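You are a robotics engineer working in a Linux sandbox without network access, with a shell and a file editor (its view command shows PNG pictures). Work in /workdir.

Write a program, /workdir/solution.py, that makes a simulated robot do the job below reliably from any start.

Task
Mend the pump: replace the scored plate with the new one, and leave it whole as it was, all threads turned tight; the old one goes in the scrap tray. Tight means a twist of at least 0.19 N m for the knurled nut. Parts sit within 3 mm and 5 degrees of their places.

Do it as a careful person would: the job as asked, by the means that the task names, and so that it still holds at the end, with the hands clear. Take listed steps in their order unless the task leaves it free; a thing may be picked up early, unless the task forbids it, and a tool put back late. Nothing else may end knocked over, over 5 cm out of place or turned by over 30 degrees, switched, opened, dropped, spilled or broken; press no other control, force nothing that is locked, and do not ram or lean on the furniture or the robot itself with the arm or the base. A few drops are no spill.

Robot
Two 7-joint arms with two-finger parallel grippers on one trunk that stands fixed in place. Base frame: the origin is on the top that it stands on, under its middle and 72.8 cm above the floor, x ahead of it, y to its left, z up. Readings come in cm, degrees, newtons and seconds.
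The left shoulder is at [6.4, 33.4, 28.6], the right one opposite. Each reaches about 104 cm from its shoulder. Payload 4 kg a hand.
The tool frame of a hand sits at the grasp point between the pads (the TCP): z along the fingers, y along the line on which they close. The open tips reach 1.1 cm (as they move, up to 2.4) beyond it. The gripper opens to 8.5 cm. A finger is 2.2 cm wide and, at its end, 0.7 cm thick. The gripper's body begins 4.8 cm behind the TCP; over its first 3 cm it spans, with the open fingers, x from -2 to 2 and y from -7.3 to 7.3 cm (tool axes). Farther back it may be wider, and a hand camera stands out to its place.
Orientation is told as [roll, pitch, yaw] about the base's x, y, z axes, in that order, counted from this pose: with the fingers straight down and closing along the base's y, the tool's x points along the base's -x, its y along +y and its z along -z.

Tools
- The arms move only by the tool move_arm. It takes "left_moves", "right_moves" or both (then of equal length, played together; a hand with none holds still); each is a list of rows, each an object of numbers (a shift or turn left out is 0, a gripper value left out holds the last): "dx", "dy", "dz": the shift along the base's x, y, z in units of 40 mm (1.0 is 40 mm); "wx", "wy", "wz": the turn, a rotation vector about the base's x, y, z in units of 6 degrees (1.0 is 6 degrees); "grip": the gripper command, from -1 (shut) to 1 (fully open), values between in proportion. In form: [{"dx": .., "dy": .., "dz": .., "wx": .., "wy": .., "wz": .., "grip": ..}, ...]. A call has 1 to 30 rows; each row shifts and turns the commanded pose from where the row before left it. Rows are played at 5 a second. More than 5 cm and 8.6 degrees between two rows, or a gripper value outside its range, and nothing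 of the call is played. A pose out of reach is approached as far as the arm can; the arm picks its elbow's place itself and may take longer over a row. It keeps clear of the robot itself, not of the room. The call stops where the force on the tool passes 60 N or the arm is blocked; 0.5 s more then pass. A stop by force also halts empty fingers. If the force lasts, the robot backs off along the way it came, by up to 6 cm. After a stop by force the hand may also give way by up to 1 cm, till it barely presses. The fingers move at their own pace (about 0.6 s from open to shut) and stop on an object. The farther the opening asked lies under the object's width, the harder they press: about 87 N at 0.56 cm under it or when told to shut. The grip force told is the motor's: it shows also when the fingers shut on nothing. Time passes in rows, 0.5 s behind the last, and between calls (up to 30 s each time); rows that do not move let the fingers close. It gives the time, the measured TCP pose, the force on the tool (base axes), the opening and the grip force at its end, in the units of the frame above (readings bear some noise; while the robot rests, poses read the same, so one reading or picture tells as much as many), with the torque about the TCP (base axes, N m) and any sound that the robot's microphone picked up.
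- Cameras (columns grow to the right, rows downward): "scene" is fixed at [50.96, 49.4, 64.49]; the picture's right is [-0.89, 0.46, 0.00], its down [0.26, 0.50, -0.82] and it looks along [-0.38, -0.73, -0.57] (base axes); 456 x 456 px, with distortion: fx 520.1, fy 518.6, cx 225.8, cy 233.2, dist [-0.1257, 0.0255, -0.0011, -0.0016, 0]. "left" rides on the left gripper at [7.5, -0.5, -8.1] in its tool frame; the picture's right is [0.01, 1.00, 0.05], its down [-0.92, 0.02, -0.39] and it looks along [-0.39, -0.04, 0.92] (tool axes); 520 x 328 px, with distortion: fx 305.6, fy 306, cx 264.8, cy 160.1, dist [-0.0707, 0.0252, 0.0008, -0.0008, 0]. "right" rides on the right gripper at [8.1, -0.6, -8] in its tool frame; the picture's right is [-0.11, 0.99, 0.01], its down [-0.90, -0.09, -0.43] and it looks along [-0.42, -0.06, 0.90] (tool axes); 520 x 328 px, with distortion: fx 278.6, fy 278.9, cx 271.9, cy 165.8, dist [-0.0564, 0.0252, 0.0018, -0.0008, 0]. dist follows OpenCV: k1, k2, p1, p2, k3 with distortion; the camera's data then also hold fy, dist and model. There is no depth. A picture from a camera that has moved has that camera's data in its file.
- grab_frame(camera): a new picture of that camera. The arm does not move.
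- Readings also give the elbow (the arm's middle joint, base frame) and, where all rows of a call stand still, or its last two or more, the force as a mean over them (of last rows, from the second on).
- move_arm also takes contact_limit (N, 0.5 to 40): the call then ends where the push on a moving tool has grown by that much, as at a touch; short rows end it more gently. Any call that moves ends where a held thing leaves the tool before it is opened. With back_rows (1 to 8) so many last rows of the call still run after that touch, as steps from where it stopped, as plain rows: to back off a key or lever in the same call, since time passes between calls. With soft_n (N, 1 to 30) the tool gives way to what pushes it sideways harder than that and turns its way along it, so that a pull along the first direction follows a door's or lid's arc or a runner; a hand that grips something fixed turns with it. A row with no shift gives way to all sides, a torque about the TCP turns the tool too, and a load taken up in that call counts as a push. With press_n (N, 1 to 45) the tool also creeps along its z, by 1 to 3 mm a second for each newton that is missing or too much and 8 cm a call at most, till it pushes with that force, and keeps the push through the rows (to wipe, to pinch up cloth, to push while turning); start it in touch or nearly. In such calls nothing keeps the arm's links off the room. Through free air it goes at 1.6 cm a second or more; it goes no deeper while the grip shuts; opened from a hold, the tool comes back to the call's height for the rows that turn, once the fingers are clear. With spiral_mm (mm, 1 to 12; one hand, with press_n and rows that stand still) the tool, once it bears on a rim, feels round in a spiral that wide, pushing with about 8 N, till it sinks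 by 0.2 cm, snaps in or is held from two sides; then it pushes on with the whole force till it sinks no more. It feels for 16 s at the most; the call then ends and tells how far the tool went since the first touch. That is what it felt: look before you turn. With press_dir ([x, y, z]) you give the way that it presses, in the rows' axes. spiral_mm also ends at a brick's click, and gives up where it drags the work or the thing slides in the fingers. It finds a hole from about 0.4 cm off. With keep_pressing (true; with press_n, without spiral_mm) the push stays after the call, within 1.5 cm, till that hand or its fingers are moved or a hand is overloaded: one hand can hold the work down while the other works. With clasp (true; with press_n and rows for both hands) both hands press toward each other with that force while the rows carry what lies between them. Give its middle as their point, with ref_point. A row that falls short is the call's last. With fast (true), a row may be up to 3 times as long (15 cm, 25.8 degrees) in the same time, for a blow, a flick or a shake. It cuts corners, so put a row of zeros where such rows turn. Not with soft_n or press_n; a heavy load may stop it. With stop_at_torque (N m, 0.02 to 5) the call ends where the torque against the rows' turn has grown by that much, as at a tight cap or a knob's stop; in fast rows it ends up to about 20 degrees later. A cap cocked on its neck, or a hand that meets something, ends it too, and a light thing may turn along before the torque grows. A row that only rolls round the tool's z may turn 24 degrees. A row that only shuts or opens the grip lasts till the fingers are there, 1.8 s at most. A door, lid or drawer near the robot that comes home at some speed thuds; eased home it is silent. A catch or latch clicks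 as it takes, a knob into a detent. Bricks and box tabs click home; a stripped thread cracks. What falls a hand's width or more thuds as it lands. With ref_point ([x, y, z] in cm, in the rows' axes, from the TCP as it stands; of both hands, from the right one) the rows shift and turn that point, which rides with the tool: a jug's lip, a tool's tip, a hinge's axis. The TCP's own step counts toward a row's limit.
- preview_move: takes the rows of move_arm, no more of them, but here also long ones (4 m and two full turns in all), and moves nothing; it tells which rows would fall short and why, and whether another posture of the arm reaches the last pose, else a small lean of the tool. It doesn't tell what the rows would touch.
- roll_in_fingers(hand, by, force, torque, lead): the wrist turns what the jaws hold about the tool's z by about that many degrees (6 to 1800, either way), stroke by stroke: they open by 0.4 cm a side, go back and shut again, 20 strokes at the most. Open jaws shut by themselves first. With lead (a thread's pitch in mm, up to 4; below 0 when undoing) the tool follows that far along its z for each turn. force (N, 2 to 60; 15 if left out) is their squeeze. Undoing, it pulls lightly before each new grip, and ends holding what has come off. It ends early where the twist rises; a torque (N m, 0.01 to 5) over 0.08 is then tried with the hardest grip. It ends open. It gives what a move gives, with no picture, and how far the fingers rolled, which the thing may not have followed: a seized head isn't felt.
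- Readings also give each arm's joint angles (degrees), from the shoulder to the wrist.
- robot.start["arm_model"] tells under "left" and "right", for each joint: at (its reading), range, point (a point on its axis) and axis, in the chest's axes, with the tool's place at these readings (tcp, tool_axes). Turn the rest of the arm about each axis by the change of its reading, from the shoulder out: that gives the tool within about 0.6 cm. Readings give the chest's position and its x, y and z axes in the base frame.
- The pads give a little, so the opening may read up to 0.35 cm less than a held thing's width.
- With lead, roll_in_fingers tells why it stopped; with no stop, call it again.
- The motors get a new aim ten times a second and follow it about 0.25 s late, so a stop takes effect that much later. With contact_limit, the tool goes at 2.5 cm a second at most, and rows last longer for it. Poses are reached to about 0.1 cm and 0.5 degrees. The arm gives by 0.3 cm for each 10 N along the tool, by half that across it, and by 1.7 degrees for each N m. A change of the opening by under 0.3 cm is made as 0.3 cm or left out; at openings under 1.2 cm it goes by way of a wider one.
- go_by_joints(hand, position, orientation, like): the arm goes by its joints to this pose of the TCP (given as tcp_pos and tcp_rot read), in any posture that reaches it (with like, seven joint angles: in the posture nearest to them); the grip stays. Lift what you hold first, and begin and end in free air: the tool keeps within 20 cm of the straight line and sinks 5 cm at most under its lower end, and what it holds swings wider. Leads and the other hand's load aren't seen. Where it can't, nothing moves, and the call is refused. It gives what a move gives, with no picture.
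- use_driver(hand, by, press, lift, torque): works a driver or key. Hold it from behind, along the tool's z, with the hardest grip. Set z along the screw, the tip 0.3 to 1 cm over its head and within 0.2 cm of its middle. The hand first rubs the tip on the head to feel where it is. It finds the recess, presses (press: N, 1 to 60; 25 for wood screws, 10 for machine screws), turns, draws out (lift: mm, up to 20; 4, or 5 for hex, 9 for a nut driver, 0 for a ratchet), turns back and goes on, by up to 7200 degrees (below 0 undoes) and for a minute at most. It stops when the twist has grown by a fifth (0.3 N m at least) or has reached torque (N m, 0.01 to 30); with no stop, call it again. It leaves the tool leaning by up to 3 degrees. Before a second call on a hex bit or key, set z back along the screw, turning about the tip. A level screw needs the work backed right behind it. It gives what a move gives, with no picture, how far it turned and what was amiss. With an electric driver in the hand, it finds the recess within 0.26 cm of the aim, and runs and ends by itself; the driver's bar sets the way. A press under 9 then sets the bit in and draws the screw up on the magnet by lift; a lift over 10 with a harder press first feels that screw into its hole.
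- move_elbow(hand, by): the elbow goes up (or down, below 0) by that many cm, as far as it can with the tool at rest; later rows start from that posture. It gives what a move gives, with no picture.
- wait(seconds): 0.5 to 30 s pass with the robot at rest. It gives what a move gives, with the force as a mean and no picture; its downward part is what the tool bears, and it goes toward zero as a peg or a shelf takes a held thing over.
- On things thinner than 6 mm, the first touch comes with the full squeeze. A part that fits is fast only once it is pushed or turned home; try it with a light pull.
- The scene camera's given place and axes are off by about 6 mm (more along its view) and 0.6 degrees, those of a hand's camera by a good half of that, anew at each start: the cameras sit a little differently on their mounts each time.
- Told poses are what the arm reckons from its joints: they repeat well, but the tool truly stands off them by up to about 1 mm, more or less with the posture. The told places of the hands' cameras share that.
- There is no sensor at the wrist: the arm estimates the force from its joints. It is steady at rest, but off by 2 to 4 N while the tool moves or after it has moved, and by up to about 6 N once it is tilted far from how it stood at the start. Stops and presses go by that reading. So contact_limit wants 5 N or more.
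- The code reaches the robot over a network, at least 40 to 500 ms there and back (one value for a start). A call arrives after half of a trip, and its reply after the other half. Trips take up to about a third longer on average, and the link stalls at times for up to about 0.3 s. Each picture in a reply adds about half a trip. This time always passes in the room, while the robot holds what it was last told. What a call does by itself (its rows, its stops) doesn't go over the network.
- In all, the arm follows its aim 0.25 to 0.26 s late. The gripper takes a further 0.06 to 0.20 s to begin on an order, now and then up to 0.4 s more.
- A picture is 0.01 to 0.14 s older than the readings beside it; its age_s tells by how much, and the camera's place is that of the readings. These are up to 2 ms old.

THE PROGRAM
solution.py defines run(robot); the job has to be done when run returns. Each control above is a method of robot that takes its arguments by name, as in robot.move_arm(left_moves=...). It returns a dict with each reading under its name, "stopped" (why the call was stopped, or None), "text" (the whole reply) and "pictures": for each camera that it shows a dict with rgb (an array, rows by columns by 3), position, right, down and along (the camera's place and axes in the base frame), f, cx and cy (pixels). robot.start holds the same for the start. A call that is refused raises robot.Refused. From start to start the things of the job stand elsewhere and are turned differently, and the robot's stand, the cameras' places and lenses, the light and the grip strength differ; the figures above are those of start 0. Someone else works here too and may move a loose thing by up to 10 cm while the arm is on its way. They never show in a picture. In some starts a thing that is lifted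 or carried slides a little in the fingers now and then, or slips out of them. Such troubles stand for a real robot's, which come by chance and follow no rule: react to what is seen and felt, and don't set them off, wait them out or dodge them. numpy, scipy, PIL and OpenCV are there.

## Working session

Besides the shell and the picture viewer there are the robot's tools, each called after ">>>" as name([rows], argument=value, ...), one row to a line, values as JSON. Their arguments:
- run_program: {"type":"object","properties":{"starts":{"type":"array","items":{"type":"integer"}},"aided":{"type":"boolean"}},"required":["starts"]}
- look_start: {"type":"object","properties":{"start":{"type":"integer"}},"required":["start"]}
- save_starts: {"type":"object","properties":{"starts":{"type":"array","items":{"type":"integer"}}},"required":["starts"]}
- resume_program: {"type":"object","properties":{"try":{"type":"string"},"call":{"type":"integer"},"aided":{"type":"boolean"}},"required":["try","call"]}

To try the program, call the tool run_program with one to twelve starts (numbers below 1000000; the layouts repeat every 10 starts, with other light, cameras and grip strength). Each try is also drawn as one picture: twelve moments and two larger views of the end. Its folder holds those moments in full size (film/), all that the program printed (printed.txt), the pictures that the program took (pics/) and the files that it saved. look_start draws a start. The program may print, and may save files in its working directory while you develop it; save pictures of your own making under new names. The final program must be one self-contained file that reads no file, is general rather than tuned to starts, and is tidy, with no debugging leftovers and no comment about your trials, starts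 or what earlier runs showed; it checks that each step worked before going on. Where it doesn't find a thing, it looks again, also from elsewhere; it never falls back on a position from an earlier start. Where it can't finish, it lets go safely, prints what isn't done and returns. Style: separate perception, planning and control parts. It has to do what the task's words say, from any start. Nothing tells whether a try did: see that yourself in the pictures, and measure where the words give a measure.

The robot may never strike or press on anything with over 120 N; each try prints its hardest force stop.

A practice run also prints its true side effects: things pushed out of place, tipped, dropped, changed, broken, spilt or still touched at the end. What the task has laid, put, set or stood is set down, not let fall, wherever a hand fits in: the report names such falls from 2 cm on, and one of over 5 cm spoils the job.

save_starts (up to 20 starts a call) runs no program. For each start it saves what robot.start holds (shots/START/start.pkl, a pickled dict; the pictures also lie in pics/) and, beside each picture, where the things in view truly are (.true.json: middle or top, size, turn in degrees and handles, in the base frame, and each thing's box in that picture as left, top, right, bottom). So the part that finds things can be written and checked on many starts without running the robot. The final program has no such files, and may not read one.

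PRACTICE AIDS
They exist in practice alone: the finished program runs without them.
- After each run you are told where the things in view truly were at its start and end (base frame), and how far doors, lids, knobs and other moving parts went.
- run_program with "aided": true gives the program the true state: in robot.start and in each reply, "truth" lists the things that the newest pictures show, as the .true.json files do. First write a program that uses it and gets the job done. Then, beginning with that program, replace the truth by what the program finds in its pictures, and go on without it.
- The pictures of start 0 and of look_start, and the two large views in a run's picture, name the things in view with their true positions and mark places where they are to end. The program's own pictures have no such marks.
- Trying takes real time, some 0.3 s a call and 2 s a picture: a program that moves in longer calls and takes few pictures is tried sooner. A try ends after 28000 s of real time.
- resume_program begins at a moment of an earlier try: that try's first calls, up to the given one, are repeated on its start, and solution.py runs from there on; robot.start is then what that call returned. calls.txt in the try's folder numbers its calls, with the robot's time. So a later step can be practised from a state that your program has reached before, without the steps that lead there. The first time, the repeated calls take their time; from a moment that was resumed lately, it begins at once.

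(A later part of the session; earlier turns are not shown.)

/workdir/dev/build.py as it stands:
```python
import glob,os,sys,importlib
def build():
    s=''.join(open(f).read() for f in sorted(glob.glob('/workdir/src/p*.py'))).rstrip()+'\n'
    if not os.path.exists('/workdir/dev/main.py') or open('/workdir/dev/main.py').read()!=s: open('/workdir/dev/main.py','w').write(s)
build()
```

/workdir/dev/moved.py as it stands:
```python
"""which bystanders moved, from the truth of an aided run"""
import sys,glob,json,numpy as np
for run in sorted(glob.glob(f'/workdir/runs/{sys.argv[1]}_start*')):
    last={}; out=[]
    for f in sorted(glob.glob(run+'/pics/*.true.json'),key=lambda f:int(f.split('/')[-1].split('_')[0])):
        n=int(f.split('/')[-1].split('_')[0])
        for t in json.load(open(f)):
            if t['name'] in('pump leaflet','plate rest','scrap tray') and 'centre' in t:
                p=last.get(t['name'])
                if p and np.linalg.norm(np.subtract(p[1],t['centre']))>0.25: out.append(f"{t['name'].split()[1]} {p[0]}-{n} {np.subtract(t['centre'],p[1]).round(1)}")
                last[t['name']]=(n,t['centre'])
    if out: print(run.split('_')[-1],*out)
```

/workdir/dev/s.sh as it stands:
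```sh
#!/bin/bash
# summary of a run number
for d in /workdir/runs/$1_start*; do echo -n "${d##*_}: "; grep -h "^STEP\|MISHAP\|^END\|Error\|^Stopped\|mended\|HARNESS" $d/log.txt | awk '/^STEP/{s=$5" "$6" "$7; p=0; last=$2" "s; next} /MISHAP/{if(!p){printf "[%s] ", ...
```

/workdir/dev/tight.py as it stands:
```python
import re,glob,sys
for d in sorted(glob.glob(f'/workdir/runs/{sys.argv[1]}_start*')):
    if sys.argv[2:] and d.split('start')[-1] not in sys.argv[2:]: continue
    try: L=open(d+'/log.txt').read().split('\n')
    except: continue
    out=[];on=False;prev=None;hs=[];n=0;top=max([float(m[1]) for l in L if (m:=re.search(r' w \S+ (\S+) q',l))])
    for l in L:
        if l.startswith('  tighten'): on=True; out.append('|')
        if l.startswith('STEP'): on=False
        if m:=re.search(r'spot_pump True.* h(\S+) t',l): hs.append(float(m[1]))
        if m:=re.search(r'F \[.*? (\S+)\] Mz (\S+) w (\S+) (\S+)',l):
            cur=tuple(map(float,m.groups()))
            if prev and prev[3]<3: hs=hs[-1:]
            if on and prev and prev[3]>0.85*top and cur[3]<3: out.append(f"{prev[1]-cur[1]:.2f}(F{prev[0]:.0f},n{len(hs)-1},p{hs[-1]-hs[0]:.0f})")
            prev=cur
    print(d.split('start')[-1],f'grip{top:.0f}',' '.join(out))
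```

View /workdir/dev/a.png

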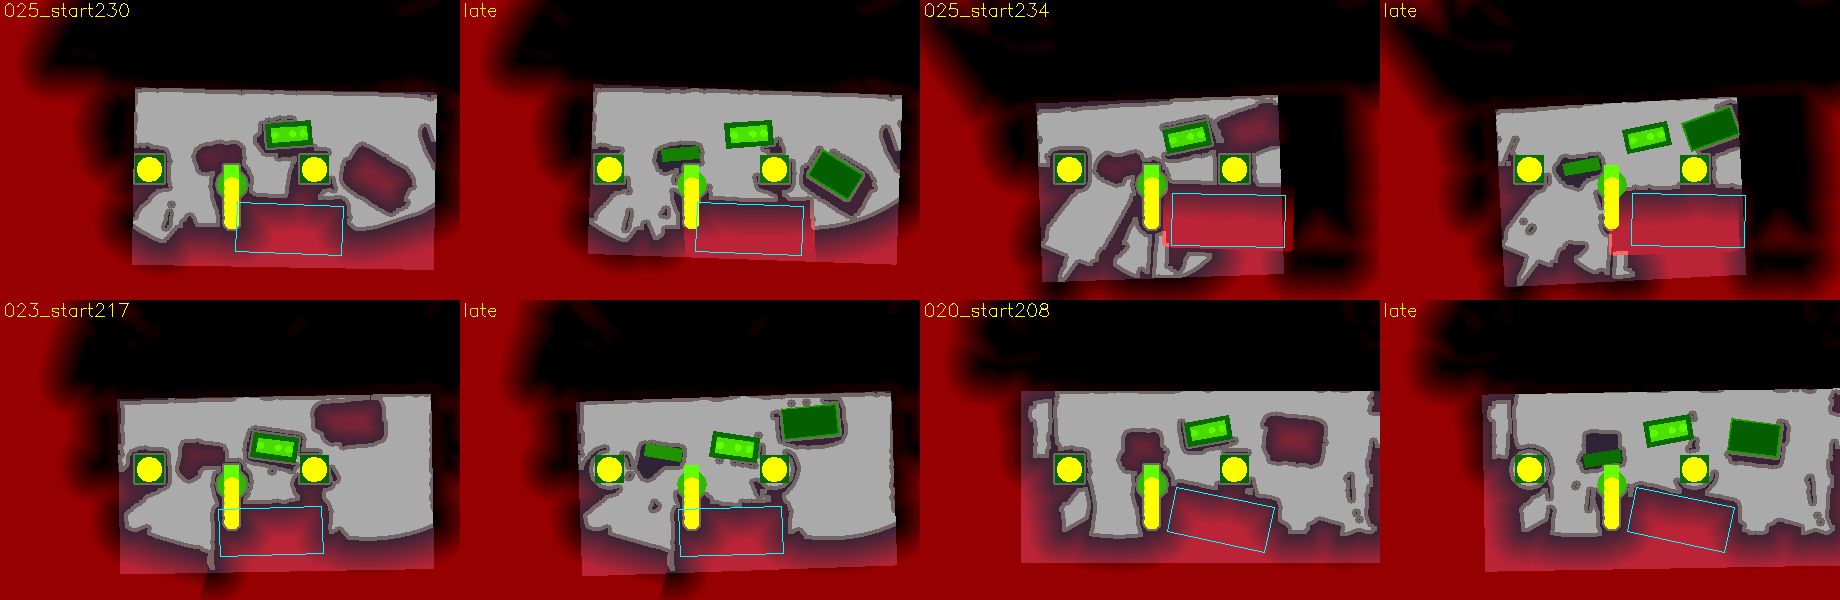

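```bash
cd /workdir && (python dev/simplan.py 023 210 211 212 213 214 215 216 217 219 > /tmp/a.txt &  python dev/tight.py 025; wait); cat /tmp/a.txt;  python dev/simplan.py 025 230 231 232 233 234 235 236 237 239
```

```text
230 grip38 | 0.01(F8,n18,p0) -0.02(F7,n18,p-0) 0.16(F8,n12,p-0) 0.26(F4,n5,p-0) 0.34(F9,n2,p0) 0.21(F6,n5,p0) 0.40(F8,n2,p0) | 0.01(F5,n24,p0) 0.42(F4,n17,p0)
231 grip34 | -0.01(F3,n24,p0) 0.01(F1,n13,p0) 0.25(F4,n5,p0) 0.42(F-1,n8,p0) | -0.06(F7,n24,p-0) 0.24(F4,n18,p-0) 0.36(F4,n6,p0) 0.30(F-1,n8,p0) 0.28(F1,n7,p-0) 0.34(F2,n6,p0)
232 grip52 | 0.02(F7,n24,p-0) -0.16(F12,n14,p-8) -0.09(F22,n1,p-5) 0.48(F32,n1,p-4) | 0.18(F27,n21,p-0) 0.26(F25,n22,p-5) 0.36(F32,n1,p-6) 0.35(F31,n1,p-9)
233 grip34 
234 grip52 | 0.03(F6,n24,p-0) 0.57(F9,n12,p-0) | 0.01(F7,n24,p0) 0.34(F4,n22,p-0) 0.36(F4,n7,p0)
235 grip81 | 0.01(F8,n14,p0) 0.05(F9,n14,p0) 0.51(F8,n6,p-9) | 0.01(F20,n24,p0) 0.56(F20,n9,p-0)
236 grip90 | 0.02(F5,n24,p0) 0.75(F6,n15,p-0) | 0.00(F9,n16,p0) 0.03(F7,n16,p0) 0.79(F5,n5,p0)
237 grip75 | 0.01(F8,n13,p0) 0.29(F4,n13,p-0) 0.68(F4,n1,p-0) | 0.06(F6,n24,p0) 0.50(F6,n7,p-0)
238 grip0 
239 grip96 | 0.04(F6,n24,p0) 0.51(F9,n20,p-0) | 0.01(F7,n23,p0) -0.15(F7,n23,p0) 0.84(F12,n5,p-2)
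210 station 0 left d=[0. 0.] coup:l25 firs:l19 seco:l28 cove:l32(5,5) seal:l31(10,10) idle:l20 driv:l25 gear:l10 scor:r73(20,20) new:r46(20,20) gear:l25 driv:l0 idle:l0 seal:l13(10,10) cove:l8(5,5) seco:l0 firs:l0 coup:l0 8s
211 station 0 left d=[0. 0.] coup:l25 firs:l23 seco:l18 cove:l40(15,15) seal:l31 idle:l21 driv:l22 gear:l19(5,5) scor:l0 new:l22(24,10) gear:l7(5,5) driv:l0 idle:l0 seal:l1 cove:l20(15,15) seco:l0 firs:l10 coup:l0 6s
212 station 31 left d=[5.4 0. ] coup:l19 firs:l18 seco:l16 cove:l22 seal:l34(5,5) idle:l13 driv:l11 gear:l24 scor:l8(5,5) new:l71(33,40) gear:l6 driv:l0 idle:l0 seal:l8(5,5) cove:l4 seco:l0 firs:l0 coup:l0 10s
213 station 39 right d=[9. 0.] coup:r35(15,15) firs:r21 seco:r25 cove:r52(20,20) seal:r40(20,20) idle:r24 driv:r27 gear:r35(5,5) scor:l66(25,25) new:r33(7,5) gear:r8(5,5) driv:r5 idle:r0 seal:r29(20,20) cove:r32(25,25) seco:r1 firs:r0 coup:r19(15,15) 10s
214 station 0 left d=[0. 0.] coup:l34 firs:l23 seco:l29 cove:l38 seal:l60(20,20) idle:l28 driv:l21 gear:l28(5,5) scor:l12(5,5) new:r39(8,10) gear:r14(10,10) driv:r19(15,15) idle:r18 seal:r14(5,5) cove:l40 seco:l0 firs:l0 coup:l0 6s
215 station 2 left d=[0. 0.] coup:l32 firs:l24 seco:l21 cove:r74(10,10) seal:r42(10,10) idle:r46(15,15) driv:r42(15,15) gear:r31(10,10) scor:l39(10,10) new:r44(12,10) gear:r15(10,10) driv:r20(15,15) idle:r25(15,15) seal:r14(10,10) cove:r13(10,10) seco:l25 firs:l0 coup:l2 6s
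216 station 29 left d=[4.2 0. ] coup:l20 firs:l14 seco:l17 cove:l32 seal:l27 idle:l16 driv:l14 gear:l17 scor:l12(5,5) new:r161(37,30)>l25 gear:l0 driv:l0 idle:l0 seal:l0 cove:l0 seco:l0 firs:l0 coup:l0 8s
217 station 26 left d=[2.1 0. ] coup:l23 firs:l22 seco:l22 cove:r66(10,10) seal:r44(10,10) idle:r42(15,15) driv:r42(15,15) gear:r31(15,15) scor:r19(15,15) new:r19(12,15) gear:r20(15,15) driv:r20(15,15) idle:r23(15,15) seal:r17(10,10) cove:r17(10,10) seco:l25 firs:l0 coup:l0 8s
219 station 0 right d=[0. 0.] coup:r18 firs:r23 seco:r15 cove:r35 seal:r38(20,20) idle:r14 driv:r26 gear:r20 scor:r0 new:l35(13,0) gear:l6 driv:l11 idle:l0 seal:l16 cove:l15 seco:r25 firs:r0 coup:r0 6s
230 station 0 left d=[0. 0.] coup:l25 firs:l12 seco:l25 cove:l30(5,5) seal:l31(10,10) idle:l17 driv:l17 gear:l11 scor:r75(20,20) new:r43(20,20) gear:l25 driv:l0 idle:l0 seal:l13(10,10) cove:l7(5,5) seco:l0 firs:l0 coup:l0 7s
231 station 0 left d=[0. 0.] coup:l25 firs:l22 seco:l22 cove:l39(15,15) seal:l30 idle:l23 driv:l21 gear:l18 scor:l0 new:l21(24,10) gear:l3 driv:l0 idle:l5 seal:l1 cove:l20(15,15) seco:l0 firs:l0 coup:l0 6s
232 station 31 left d=[5.4 0. ] coup:l24 firs:l18 seco:l16 cove:l22 seal:l34(5,5) idle:l13 driv:l11 gear:l26 scor:l8(5,5) new:l71(33,40) gear:l6 driv:l0 idle:l0 seal:l8(5,5) cove:l4 seco:l0 firs:l0 coup:l5 11s
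233 station 59 right d=[ 7.6 30. ] coup:r48 firs:r27 seco:r39(15,15) cove:r52(20,20) seal:r41(20,20) idle:r28 driv:r12 gear:r42(5,5) scor:l94(35,35) new:r32(8,5) gear:r9(5,5) driv:r0 idle:r0 seal:r27(20,20) cove:r29(20,20) seco:r19(15,15) firs:r4 coup:r2 18s
234 station 0 left d=[0. 0.] coup:l27 firs:l16 seco:l29 cove:l69(20,20) seal:l46(15,15) idle:l17 driv:l15 gear:l18 scor:l13(5,5) new:r39(8,10) gear:r14(10,10) driv:l25 idle:l4 seal:l19(15,15) cove:l30(20,20) seco:l0 firs:l2 coup:l0 5s
235 station 2 left d=[0. 0.] coup:l30 firs:l21 seco:l20 cove:r67(10,10) seal:r33(10,10) idle:r44(15,15) driv:r41(15,15) gear:r27(10,10) scor:l39(10,10) new:l54(20,20) gear:l8(5,5) driv:l0 idle:l7 seal:r39(10,10) cove:r14(10,10) seco:l25 firs:l0 coup:l0 6s
236 station 29 left d=[4.2 0. ] coup:l20 firs:l14 seco:l15 cove:l28 seal:l22 idle:l17 driv:l14 gear:l15 scor:l12(5,5) new:r161(34,25)>l25 gear:l0 driv:l0 idle:l0 seal:l0 cove:l0 seco:l0 firs:l0 coup:l0 8s
237 station 26 left d=[2.1 0. ] coup:l22 firs:l22 seco:l20 cove:l40(15,15) seal:l31 idle:l24 driv:l30 gear:l13 scor:r45(15,15) new:r19(12,15) gear:r20(15,15) driv:r20(15,15) idle:r25(15,15) seal:l40 cove:l22(15,15) seco:l0 firs:l2 coup:l0 6s
239 station 0 right d=[0. 0.] coup:r21 firs:r22 seco:r18 cove:r42(10,10)^21 seal:r34(5,5) idle:r19 driv:r14 gear:r36(15,15) scor:r0 new:r28(21,20) gear:r20(15,15) driv:r0 idle:r5 seal:r7(5,5) cove:r13(10,10)^21 seco:r0 firs:r0 coup:r0 11s
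```

View /workdir/dev/a.png

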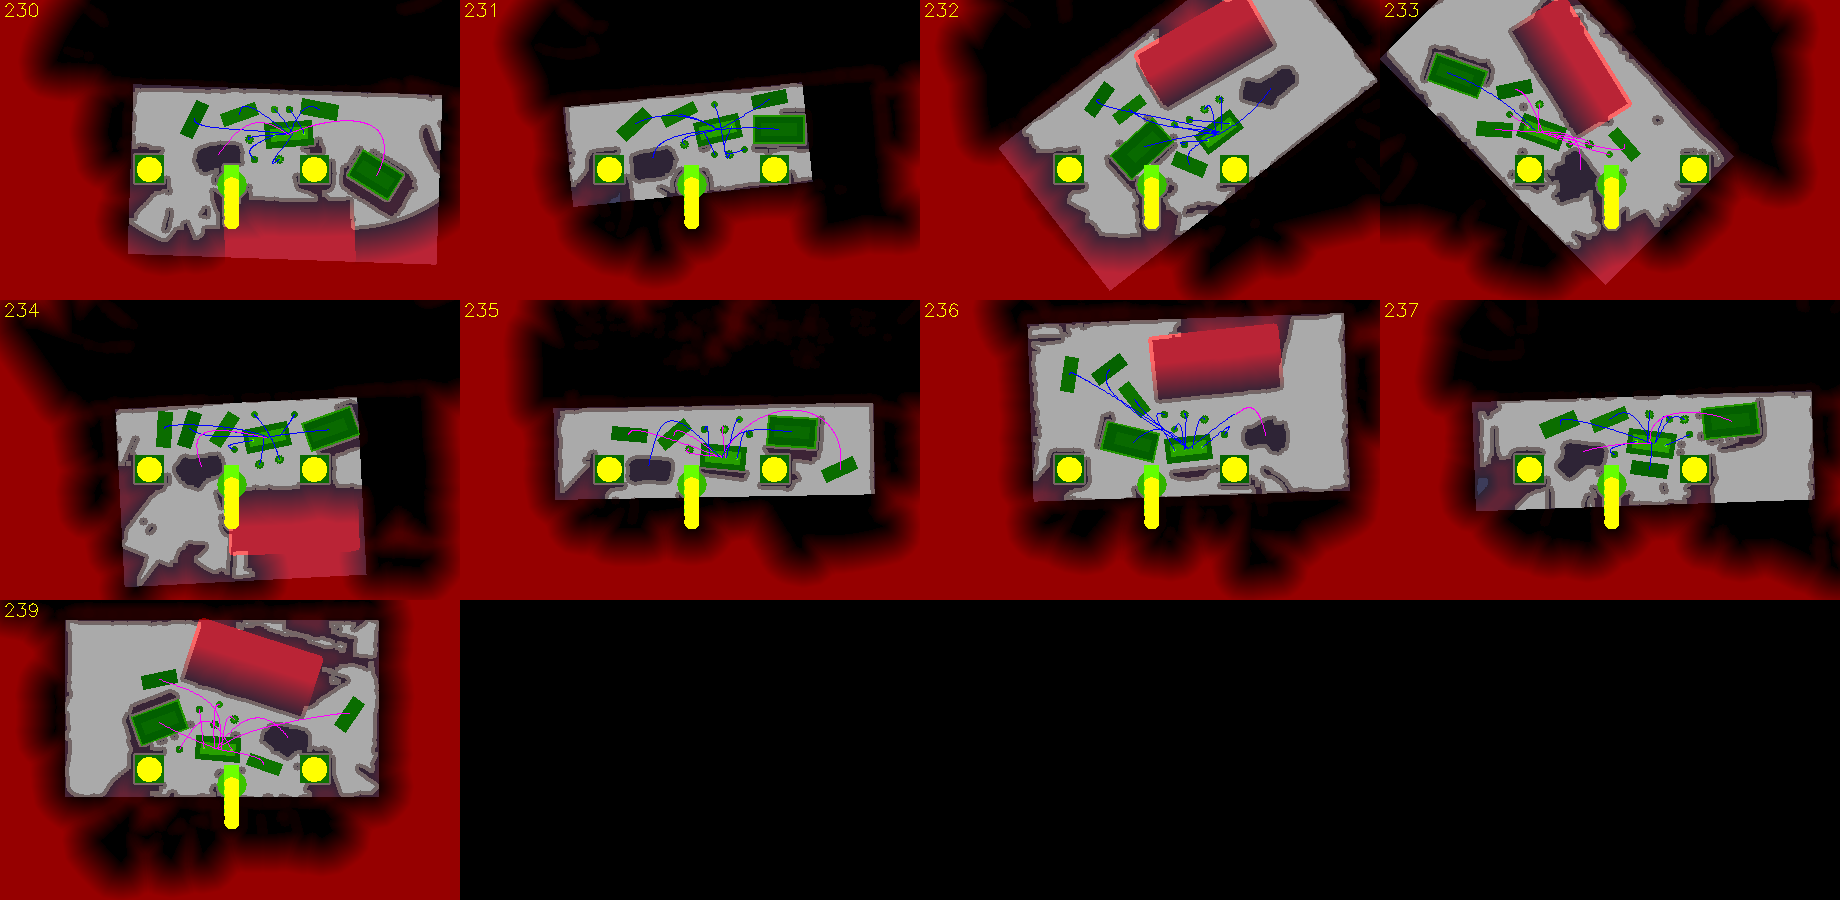

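```bash
cd /workdir && python dev/build.py && cat solution.py && rm -rf /tmp/src_026 && cp -r src /tmp/src_026 && df -h /workdir | tail -1
```

```text
import sys; sys.path.insert(0,'/workdir/dev'); import shim
def run(robot): shim.run(robot,most=45)
/dev/vda        252G  6.1G   76G   8% /
```

>>> run_program(starts=[240,241,242,243,244,245,246,247,248,249,253], aided=true)

```text
start 240: the program ran to its end; ended at 2263 s after 1255 calls; force stops 0; side effects: none; picture: runs/026_start240/film.png
truly, at the start (base frame, cm): new plate middle [12.1, 4.7, 1.0], turned 94.0 degrees; gear case middle [20.1, -22.8, 4.2], turned 94.0 degrees; idler gear middle [20.0, -21.4, 5.1], turned 112.0 degrees; seal plate middle [20.1, -22.8, 5.3], turned 94.0 degrees; pump cover middle [20.1, -22.8, 6.2], turned 94.0 degrees; shaft coupling middle [20.2, -24.3, 8.4], turned 94.0 degrees; knurled nut middle [20.5, -28.8, 7.7], turned 158.0 degrees; knurled nut middle [19.7, -16.9, 7.7], turned -59.0 degrees; scored plate middle [20.1, -22.8, 3.1], turned 94.0 degrees; scrap tray top [3.8, -57.4, -0.5], turned 59.0 degrees; pump base middle [20.1, -22.8, 3.7], turned 94.0 degrees
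truly, at the end (base frame, cm): new plate middle [20.1, -22.9, 3.1], turned 93.0 degrees; gear case middle [20.0, -22.9, 4.2], turned 93.0 degrees; drive gear middle [20.1, -24.4, 6.3], turned 94.0 degrees; idler gear middle [19.9, -21.4, 5.1], turned 111.0 degrees; seal plate middle [20.0, -22.9, 5.3], turned 93.0 degrees; pump cover middle [20.0, -22.8, 6.2], turned 94.0 degrees; shaft coupling middle [20.1, -24.4, 8.4], turned 91.0 degrees; knurled nut middle [20.4, -28.8, 7.6], turned 122.0 degrees; knurled nut middle [19.6, -17.0, 7.6], turned -46.0 degrees; scored plate middle [3.7, -57.5, -0.1], turned -122.0 degrees; scrap tray top [3.7, -57.5, -0.5], turned 59.0 degrees

start 241: the program ran to its end; ended at 1627 s after 1060 calls; force stops 0; side effects: none; picture: runs/026_start241/film.png
truly, at the start (base frame, cm): new plate middle [9.9, 15.8, 0.5], turned 101.0 degrees; gear case middle [21.8, -10.3, 4.0], turned 102.0 degrees; seal plate middle [21.8, -10.3, 5.1], turned 102.0 degrees; pump cover middle [21.8, -10.3, 5.9], turned 102.0 degrees; shaft coupling middle [22.1, -11.7, 8.0], turned 102.0 degrees; knurled nut middle [23.0, -15.8, 7.4], turned -57.0 degrees; knurled nut middle [20.6, -4.8, 7.4], turned 8.0 degrees; scored plate middle [21.8, -10.3, 2.9], turned 102.0 degrees; scrap tray top [22.1, -34.8, -0.4], turned 90.0 degrees; scrap tray middle [22.1, -34.8, 1.0], turned 90.0 degrees; pump base middle [21.8, -10.3, 3.5], turned 102.0 degrees
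truly, at the end (base frame, cm): new plate middle [22.2, -10.2, 2.9], turned 96.0 degrees; gear case middle [22.3, -10.3, 4.0], turned 96.0 degrees; drive gear middle [22.5, -11.6, 6.0], turned 97.0 degrees; idler gear middle [22.2, -8.8, 4.8], turned 113.0 degrees; seal plate middle [22.3, -10.2, 5.0], turned 96.0 degrees; pump cover middle [22.3, -10.3, 5.9], turned 97.0 degrees; shaft coupling middle [22.4, -11.6, 8.0], turned 96.0 degrees; knurled nut middle [22.9, -15.9, 7.2], turned 172.0 degrees; knurled nut middle [21.7, -4.6, 7.2], turned -8.0 degrees; scored plate middle [22.1, -34.6, 0.0], turned 90.0 degrees; scrap tray top [22.0, -34.8, -0.4], turned 90.0 degrees

start 242: the program ran to its end; ended at 2416 s after 1202 calls; force stops 0; side effects: none; picture: runs/026_start242/film.png
truly, at the start (base frame, cm): new plate middle [39.9, -49.8, 0.9], turned -53.0 degrees; gear case middle [18.0, -31.3, 4.1], turned -52.0 degrees; seal plate middle [18.0, -31.3, 5.1], turned -52.0 degrees; pump cover middle [18.0, -31.3, 6.0], turned -52.0 degrees; shaft coupling middle [17.2, -30.2, 8.1], turned -52.0 degrees; knurled nut middle [14.6, -26.9, 7.3], turned -52.0 degrees; knurled nut middle [21.4, -35.7, 7.4], turned 108.0 degrees; scored plate middle [18.0, -31.3, 3.1], turned -52.0 degrees; scrap tray top [14.6, 4.2, -0.2], turned -48.0 degrees; pump leaflet middle [50.2, -18.2, 12.4], turned -60.0 degrees; plate rest middle [36.7, -42.9, 0.2], turned -102.0 degrees; pump base middle [18.0, -31.3, 3.6], turned -52.0 degrees
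truly, at the end (base frame, cm): new plate middle [18.2, -31.2, 3.1], turned -52.0 degrees; gear case middle [18.3, -31.2, 4.1], turned -53.0 degrees; drive gear middle [17.4, -30.1, 6.1], turned -52.0 degrees; idler gear middle [19.1, -32.2, 4.9], turned -34.0 degrees; seal plate middle [18.3, -31.2, 5.1], turned -52.0 degrees; pump cover middle [18.3, -31.2, 6.0], turned -52.0 degrees; shaft coupling middle [17.4, -30.1, 8.0], turned -53.0 degrees; knurled nut middle [14.9, -26.8, 7.3], turned 157.0 degrees; knurled nut middle [21.6, -35.5, 7.3], turned 77.0 degrees; scored plate middle [15.3, 3.3, 0.2], turned -48.0 degrees; scrap tray top [14.6, 4.2, -0.2], turned -48.0 degrees

start 243: the program ran to its end; ended at 1674 s after 1033 calls; force stops 0; side effects: none; picture: runs/026_start243/film.png
truly, at the start (base frame, cm): new plate middle [5.4, 12.8, 0.3], turned -142.0 degrees; gear case middle [22.5, 35.7, 4.5], turned -139.0 degrees; seal plate middle [22.5, 35.7, 5.5], turned -139.0 degrees; pump cover middle [22.5, 35.7, 6.4], turned -139.0 degrees; shaft coupling middle [23.6, 36.6, 8.5], turned -139.0 degrees; knurled nut middle [26.8, 39.4, 7.7], turned -139.0 degrees; knurled nut middle [18.2, 32.0, 7.8], turned 84.0 degrees; scored plate middle [22.5, 35.7, 3.4], turned -139.0 degrees; scrap tray top [43.4, 62.0, 0.1], turned -110.0 degrees; scrap tray middle [43.4, 62.0, 1.4], turned -110.0 degrees; pump leaflet middle [46.0, 16.5, 13.9], turned -148.0 degrees; pump base middle [22.5, 35.7, 4.0], turned -139.0 degrees
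truly, at the end (base frame, cm): new plate middle [22.5, 35.7, 3.4], turned -139.0 degrees; gear case middle [22.5, 35.6, 4.5], turned -139.0 degrees; drive gear middle [23.5, 36.6, 6.5], turned -139.0 degrees; seal plate middle [22.5, 35.6, 5.5], turned -139.0 degrees; pump cover middle [22.5, 35.6, 6.4], turned -139.0 degrees; shaft coupling middle [23.5, 36.5, 8.5], turned -140.0 degrees; knurled nut middle [26.8, 39.4, 7.7], turned -83.0 degrees; knurled nut middle [18.2, 31.9, 7.7], turned 7.0 degrees; scored plate middle [43.3, 62.1, 0.4], turned -110.0 degrees; scrap tray top [43.4, 62.0, 0.1], turned -110.0 degrees; pump leaflet middle [46.0, 16.5, 13.9], turned -148.0 degrees

start 244: the program ran to its end; ended at 1720 s after 1067 calls; force stops 0; side effects: none; picture: runs/026_start244/film.png
truly, at the start (base frame, cm): new plate middle [7.1, 12.3, 0.9], turned 101.0 degrees; gear case middle [18.8, -13.9, 4.4], turned 102.0 degrees; seal plate middle [18.8, -13.9, 5.5], turned 102.0 degrees; pump cover middle [18.8, -13.9, 6.3], turned 102.0 degrees; shaft coupling middle [19.1, -15.4, 8.5], turned 102.0 degrees; knurled nut middle [20.0, -19.6, 7.7], turned -137.0 degrees; knurled nut middle [17.6, -8.3, 7.8], turned 52.0 degrees; scored plate middle [18.8, -13.9, 3.3], turned 102.0 degrees; scrap tray top [22.3, -39.4, -0.1], turned 109.0 degrees; scrap tray middle [22.3, -39.4, 1.2], turned 109.0 degrees
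truly, at the end (base frame, cm): new plate middle [18.6, -13.9, 3.3], turned 102.0 degrees; gear case middle [18.7, -13.9, 4.4], turned 102.0 degrees; drive gear middle [19.0, -15.3, 6.4], turned 102.0 degrees; idler gear middle [18.4, -12.5, 5.2], turned 120.0 degrees; seal plate middle [18.7, -13.9, 5.4], turned 102.0 degrees; pump cover middle [18.7, -13.9, 6.3], turned 102.0 degrees; shaft coupling middle [19.0, -15.3, 8.5], turned 102.0 degrees; knurled nut middle [19.9, -19.5, 7.6], turned -96.0 degrees; knurled nut middle [17.5, -8.2, 7.6], turned -152.0 degrees; scored plate middle [21.7, -38.5, 0.2], turned 109.0 degrees; scrap tray top [22.3, -39.4, -0.1], turned 109.0 degrees

start 245: the program ran to its end; ended at 2629 s after 1693 calls; force stops 0; side effects: none; picture: runs/026_start245/film.png
truly, at the start (base frame, cm): new plate middle [8.3, 16.2, 0.2], turned 76.0 degrees; gear case middle [10.9, -12.4, 4.4], turned 85.0 degrees; seal plate middle [10.9, -12.4, 5.4], turned 85.0 degrees; pump cover middle [10.9, -12.4, 6.2], turned 85.0 degrees; shaft coupling middle [10.8, -13.8, 8.3], turned 85.0 degrees; knurled nut middle [10.5, -18.0, 7.7], turned -93.0 degrees; knurled nut middle [11.4, -6.8, 7.5], turned 85.0 degrees; scored plate middle [10.9, -12.4, 3.3], turned 85.0 degrees; scrap tray top [20.9, -40.1, 0.0], turned 86.0 degrees; scrap tray middle [20.9, -40.1, 1.3], turned 86.0 degrees
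truly, at the end (base frame, cm): new plate middle [10.4, -12.3, 3.3], turned 78.0 degrees; gear case middle [10.4, -12.3, 4.4], turned 78.0 degrees; drive gear middle [10.1, -13.7, 6.3], turned 78.0 degrees; idler gear middle [10.7, -10.9, 5.2], turned 96.0 degrees; seal plate middle [10.4, -12.3, 5.4], turned 78.0 degrees; pump cover middle [10.4, -12.3, 6.2], turned 78.0 degrees; shaft coupling middle [10.2, -13.7, 8.3], turned 77.0 degrees; knurled nut middle [9.2, -17.8, 7.5], turned 93.0 degrees; knurled nut middle [11.6, -6.8, 7.5], turned 33.0 degrees; scored plate middle [20.9, -40.2, 0.3], turned 86.0 degrees; scrap tray top [20.9, -40.1, 0.0], turned 86.0 degrees

start 246: the program ran to its end; ended at 2494 s after 1446 calls; force stops 0; side effects: none; picture: runs/026_start246/film.png
truly, at the start (base frame, cm): new plate middle [20.3, -44.6, 1.7], turned -81.0 degrees; gear case middle [11.2, -17.5, 4.8], turned -83.0 degrees; idler gear middle [11.4, -18.9, 5.6], turned -65.0 degrees; pump cover middle [11.2, -17.5, 6.7], turned -83.0 degrees; shaft coupling middle [11.1, -16.1, 8.9], turned -83.0 degrees; knurled nut middle [10.6, -11.8, 8.1], turned -83.0 degrees; knurled nut middle [11.9, -23.2, 8.2], turned 125.0 degrees; scrap tray top [17.1, 8.7, 0.3], turned -103.0 degrees; pump leaflet middle [47.5, -25.4, 13.9], turned -85.0 degrees; plate rest middle [19.4, -47.7, 0.8], turned -140.0 degrees
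truly, at the end (base frame, cm): gear case middle [10.9, -17.7, 4.8], turned -83.0 degrees; drive gear middle [10.8, -16.3, 6.8], turned -86.0 degrees; idler gear middle [11.1, -19.1, 5.6], turned -64.0 degrees; seal plate middle [10.9, -17.7, 5.9], turned -84.0 degrees; pump cover middle [10.9, -17.7, 6.7], turned -84.0 degrees; shaft coupling middle [10.8, -16.3, 8.9], turned -83.0 degrees; knurled nut middle [10.3, -12.0, 8.0], turned -40.0 degrees; knurled nut middle [11.6, -23.4, 8.0], turned -154.0 degrees; scored plate middle [16.9, 7.6, 0.7], turned -104.0 degrees; scrap tray top [17.1, 8.7, 0.3], turned -103.0 degrees

start 247: the program ran to its end; ended at 2178 s after 1265 calls; force stops 0; side effects: none; picture: runs/026_start247/film.png
truly, at the start (base frame, cm): new plate middle [12.8, 11.4, 1.5], turned 81.0 degrees; gear case middle [14.9, -17.1, 4.9], turned 82.0 degrees; seal plate middle [14.9, -17.1, 5.9], turned 82.0 degrees; pump cover middle [14.9, -17.1, 6.8], turned 82.0 degrees; shaft coupling middle [14.7, -18.6, 9.1], turned 82.0 degrees; knurled nut middle [14.1, -23.0, 8.5], turned 178.0 degrees; knurled nut middle [15.7, -11.3, 8.3], turned -108.0 degrees; scored plate middle [14.9, -17.1, 3.7], turned 82.0 degrees; scrap tray middle [25.4, -47.1, 1.6], turned 96.0 degrees
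truly, at the end (base frame, cm): new plate middle [15.1, -17.1, 3.7], turned 82.0 degrees; gear case middle [15.2, -17.1, 4.9], turned 82.0 degrees; drive gear middle [15.0, -18.5, 6.9], turned 119.0 degrees; seal plate middle [15.2, -17.0, 5.9], turned 82.0 degrees; pump cover middle [15.2, -17.1, 6.8], turned 82.0 degrees; shaft coupling middle [15.0, -18.5, 9.1], turned 82.0 degrees; knurled nut middle [14.4, -23.0, 8.2], turned -149.0 degrees; knurled nut middle [16.0, -11.2, 8.2], turned 172.0 degrees; scored plate middle [25.5, -46.4, 0.6], turned 96.0 degrees; scrap tray top [25.4, -47.1, 0.2], turned 96.0 degrees

start 248: the program ran to its end; ended at 2343 s after 1282 calls; force stops 0; side effects: none; picture: runs/026_start248/film.png
truly, at the start (base frame, cm): new plate middle [10.6, 3.9, 1.1], turned 99.0 degrees; gear case middle [21.5, -22.6, 4.4], turned 100.0 degrees; idler gear middle [21.3, -21.1, 5.3], turned 118.0 degrees; seal plate middle [21.5, -22.6, 5.5], turned 100.0 degrees; pump cover middle [21.5, -22.6, 6.4], turned 100.0 degrees; shaft coupling middle [21.8, -24.0, 8.6], turned 100.0 degrees; knurled nut middle [22.6, -28.4, 7.9], turned 70.0 degrees; knurled nut middle [20.5, -16.8, 8.0], turned 102.0 degrees; scored plate middle [21.5, -22.6, 3.3], turned 100.0 degrees; scrap tray top [18.8, -56.5, -0.2], turned 83.0 degrees; scrap tray middle [18.8, -56.5, 1.3], turned 83.0 degrees; pump base middle [21.5, -22.6, 3.9], turned 100.0 degrees
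truly, at the end (base frame, cm): gear case middle [21.6, -22.6, 4.4], turned 100.0 degrees; drive gear middle [21.8, -24.0, 6.5], turned 100.0 degrees; idler gear middle [21.4, -21.2, 5.3], turned 118.0 degrees; seal plate middle [21.6, -22.6, 5.5], turned -81.0 degrees; pump cover middle [21.6, -22.6, 6.4], turned 99.0 degrees; shaft coupling middle [21.8, -24.0, 8.6], turned 100.0 degrees; knurled nut middle [22.6, -28.4, 7.8], turned -126.0 degrees; knurled nut middle [20.6, -16.8, 7.8], turned 15.0 degrees; scored plate middle [18.9, -56.6, 0.2], turned -98.0 degrees; scrap tray top [18.8, -56.6, -0.2], turned 83.0 degrees; plate rest middle [21.0, 4.1, 0.1], turned 81.0 degrees

start 249: the program ran to its end; ended at 2016 s after 1182 calls; force stops 0; side effects: none; picture: runs/026_start249/film.png
truly, at the start (base frame, cm): new plate middle [18.4, -22.6, 0.7], turned -95.0 degrees; gear case middle [14.2, 5.7, 3.9], turned -94.0 degrees; idler gear middle [14.1, 4.3, 4.7], turned -76.0 degrees; seal plate middle [14.2, 5.7, 4.9], turned -94.0 degrees; pump cover middle [14.2, 5.7, 5.7], turned -94.0 degrees; shaft coupling middle [14.3, 7.1, 7.8], turned -94.0 degrees; knurled nut middle [14.6, 11.3, 7.3], turned -163.0 degrees; knurled nut middle [13.9, 0.1, 7.1], turned 105.0 degrees; scored plate middle [14.2, 5.7, 2.8], turned -94.0 degrees; pump leaflet middle [44.0, -9.0, 11.8], turned -107.0 degrees
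truly, at the end (base frame, cm): new plate middle [14.5, 5.7, 2.8], turned -95.0 degrees; gear case middle [14.5, 5.7, 3.9], turned -95.0 degrees; drive gear middle [14.7, 7.1, 5.8], turned -95.0 degrees; idler gear middle [14.4, 4.3, 4.7], turned -78.0 degrees; seal plate middle [14.5, 5.7, 4.9], turned -95.0 degrees; pump cover middle [14.5, 5.7, 5.7], turned -95.0 degrees; shaft coupling middle [14.7, 7.1, 7.8], turned -95.0 degrees; knurled nut middle [15.0, 11.3, 7.0], turned 126.0 degrees; knurled nut middle [14.0, 0.2, 7.0], turned 70.0 degrees; scored plate middle [24.7, 28.8, -0.1], turned -69.0 degrees; pump leaflet middle [44.0, -9.0, 11.8], turned -107.0 degrees

start 253: the program ran to its end; ended at 1839 s after 1173 calls; force stops 0; side effects: none; picture: runs/026_start253/film.png
truly, at the start (base frame, cm): new plate middle [5.3, 12.8, 0.3], turned -142.0 degrees; gear case middle [22.5, 35.7, 4.5], turned -139.0 degrees; seal plate middle [22.5, 35.7, 5.5], turned -139.0 degrees; pump cover middle [22.5, 35.7, 6.4], turned -139.0 degrees; shaft coupling middle [23.6, 36.6, 8.5], turned -139.0 degrees; knurled nut middle [26.8, 39.4, 7.7], turned -139.0 degrees; knurled nut middle [18.2, 32.0, 7.8], turned 84.0 degrees; scored plate middle [22.5, 35.7, 3.4], turned -139.0 degrees; scrap tray top [43.4, 62.0, 0.1], turned -110.0 degrees; pump leaflet middle [46.0, 16.5, 13.9], turned -148.0 degrees; scrap tray middle [43.4, 62.0, 1.4], turned -110.0 degrees; pump base middle [22.5, 35.7, 4.0], turned -139.0 degrees
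truly, at the end (base frame, cm): new plate middle [22.7, 35.5, 3.4], turned -139.0 degrees; gear case middle [22.7, 35.5, 4.5], turned -139.0 degrees; drive gear middle [23.8, 36.3, 6.5], turned -139.0 degrees; seal plate middle [22.7, 35.5, 5.5], turned -139.0 degrees; pump cover middle [22.7, 35.4, 6.4], turned -139.0 degrees; shaft coupling middle [23.8, 36.3, 8.5], turned -139.0 degrees; knurled nut middle [27.0, 39.2, 7.7], turned -97.0 degrees; knurled nut middle [18.4, 31.7, 7.7], turned 114.0 degrees; scored plate middle [43.5, 62.1, 0.4], turned -109.0 degrees; scrap tray top [43.4, 62.0, 0.1], turned -110.0 degrees; pump leaflet middle [46.0, 16.5, 13.9], turned -148.0 degrees
```

```bash
cd /workdir && bash dev/s.sh 026; python dev/tight.py 026; python dev/moved.py 026
```

```text
start240:  The pump is mended. last #1253 withdraw   | END t=2262 real=4429
start241:  The pump is mended. last #1057 withdraw   | END t=1627 real=3383
start242: [fit new plate]  #557 the new plate doesn't go into its seat; The pump is mended. last #1200 withdraw   | END t=2416 real=4362
start243:  The pump is mended. last #1031 withdraw   | END t=1674 real=3066
start244:  The pump is mended. last #1065 withdraw   | END t=1720 real=3196
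start245: [fit first nut]  #1348 the first nut doesn't get tight; #1458 the first nut doesn't get tight; #1587 the first nut doesn't get tight; The pump is mended. last #1691 withdraw   | END t=2628 real=5920
start246: [fit new plate]  #589 the new plate has moved; #602 the fingers didn't get round the new plate; #615 the arm fell short;[fit gear case]  #690 a part slipped out of the fingers;[fit seal plate]  #786 a part slipped out of the fingers; #816 a part slipped out of the fingers; The pump is mended. last #1444 withdraw   | END t=2494 real=4366
start247: [fit drive gear]  #591 a part slipped out of the fingers; The pump is mended. last #1263 withdraw   | END t=2178 real=3822
start248: [take_off seal plate]  #379 a part slipped out of the fingers; #392 the seal plate isn't where it was; #419 the seal plate isn't where it was;[fit gear case]  #623 the gear case has moved;[fit seal plate]  #715 a part slipped out of the fingers; The pump is mended. last #1280 withdraw   | END t=2343 real=4136
start249:  The pump is mended. last #1180 withdraw   | END t=2016 real=4098
start253: [fit second nut]  #670 the second nut isn't where it was; The pump is mended. last #1171 withdraw   | END t=1839 real=3204
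240 grip56 | 0.05(F7,n18,p-0) 0.01(F8,n18,p-0) 0.29(F6,n6,p-10) 0.45(F16,n1,p-9) | 0.06(F33,n24,p-0) 0.55(F31,n4,p-0)
241 grip72 | 0.03(F6,n24,p-0) 0.54(F7,n9,p-6) | 0.01(F21,n24,p-0) 0.69(F18,n12,p-0)
242 grip94 | 0.00(F8,n16,p0) 0.04(F7,n16,p0) 0.31(F10,n4,p-5) 0.78(F19,n1,p0) | 0.02(F20,n24,p0) 0.62(F17,n15,p0)
243 grip84 | 0.43(F8,n23,p0) | 0.28(F6,n24,p-0) 0.48(F8,n4,p0)
244 grip90 | 0.25(F10,n24,p-0) 0.53(F8,n2,p-0) | 0.09(F7,n24,p-0) 0.41(F13,n3,p0) 0.53(F16,n1,p0)
245 grip62 | 0.04(F4,n15,p0) -0.02(F6,n15,p-0) 0.14(F6,n15,p-0) 0.16(F6,n1,p-6) 0.33(F23,n1,p-6) 0.25(F29,n1,p0) 0.39(F29,n2,p-0) | 0.01(F27,n11,p0) -0.04(F30,n12,p0) -0.01(F29,n14,p0) 0.23(F25,n4,p0) 0.09(F28,n1,p0) -0.07(F27,n1,p0) -0.01(F27,n1,p-0) 0.11(F27,n1,p0) | 0.08(F28,n1,p0) 0.14(F28,n1,p-0) 0.21(F30,n1,p0) 0.13(F30,n1,p-0) 0.36(F30,n1,p-5) 0.21(F24,n2,p-9) 0.09(F28,n1,p-0) 0.02(F27,n1,p-0) | 0.18(F30,n1,p0) 0.35(F29,n2,p-12) 0.03(F28,n1,p-0) 0.07(F26,n1,p0) 0.30(F24,n2,p-0) 0.10(F28,n1,p0) 0.13(F28,n1,p0) 0.07(F26,n1,p0) | 0.20(F27,n1,p0) 0.35(F28,n1,p0) 0.21(F29,n1,p-0) 0.27(F29,n1,p-0) 0.38(F27,n2,p-7)
246 grip50 | 0.01(F6,n24,p0) 0.42(F2,n21,p-0) | 0.03(F5,n15,p0) 0.02(F4,n15,p0) 0.31(F4,n7,p-0) 0.34(F5,n1,p0) 0.36(F7,n3,p0)
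247 grip56 | 0.01(F8,n15,p0) 0.41(F9,n5,p0) 0.69(F8,n1,p-0) | 0.53(F4,n23,p-0)
248 grip77 | 0.03(F8,n24,p-0) 0.42(F6,n10,p-4) | 0.02(F17,n24,p-0) 0.04(F16,n12,p-7) 0.49(F33,n2,p-10)
249 grip94 | 0.02(F6,n24,p0) 0.22(F8,n9,p-0) 0.45(F10,n1,p0) | -0.03(F7,n23,p0) -0.09(F9,n23,p0) 0.43(F11,n4,p-2)
253 grip94 | 0.05(F5,n24,p-1) -0.47(F4,n11,p-7) 0.67(F17,n1,p-4) | 0.04(F31,n19,p0) 0.75(F36,n18,p0)
start246 rest 654-662 [0.9 0.  0. ] rest 667-676 [-1.2 -0.6  0. ]
start248 rest 613-625 [7.8 0.9 0. ] rest 687-693 [ 0.5 -0.1  0. ]
```

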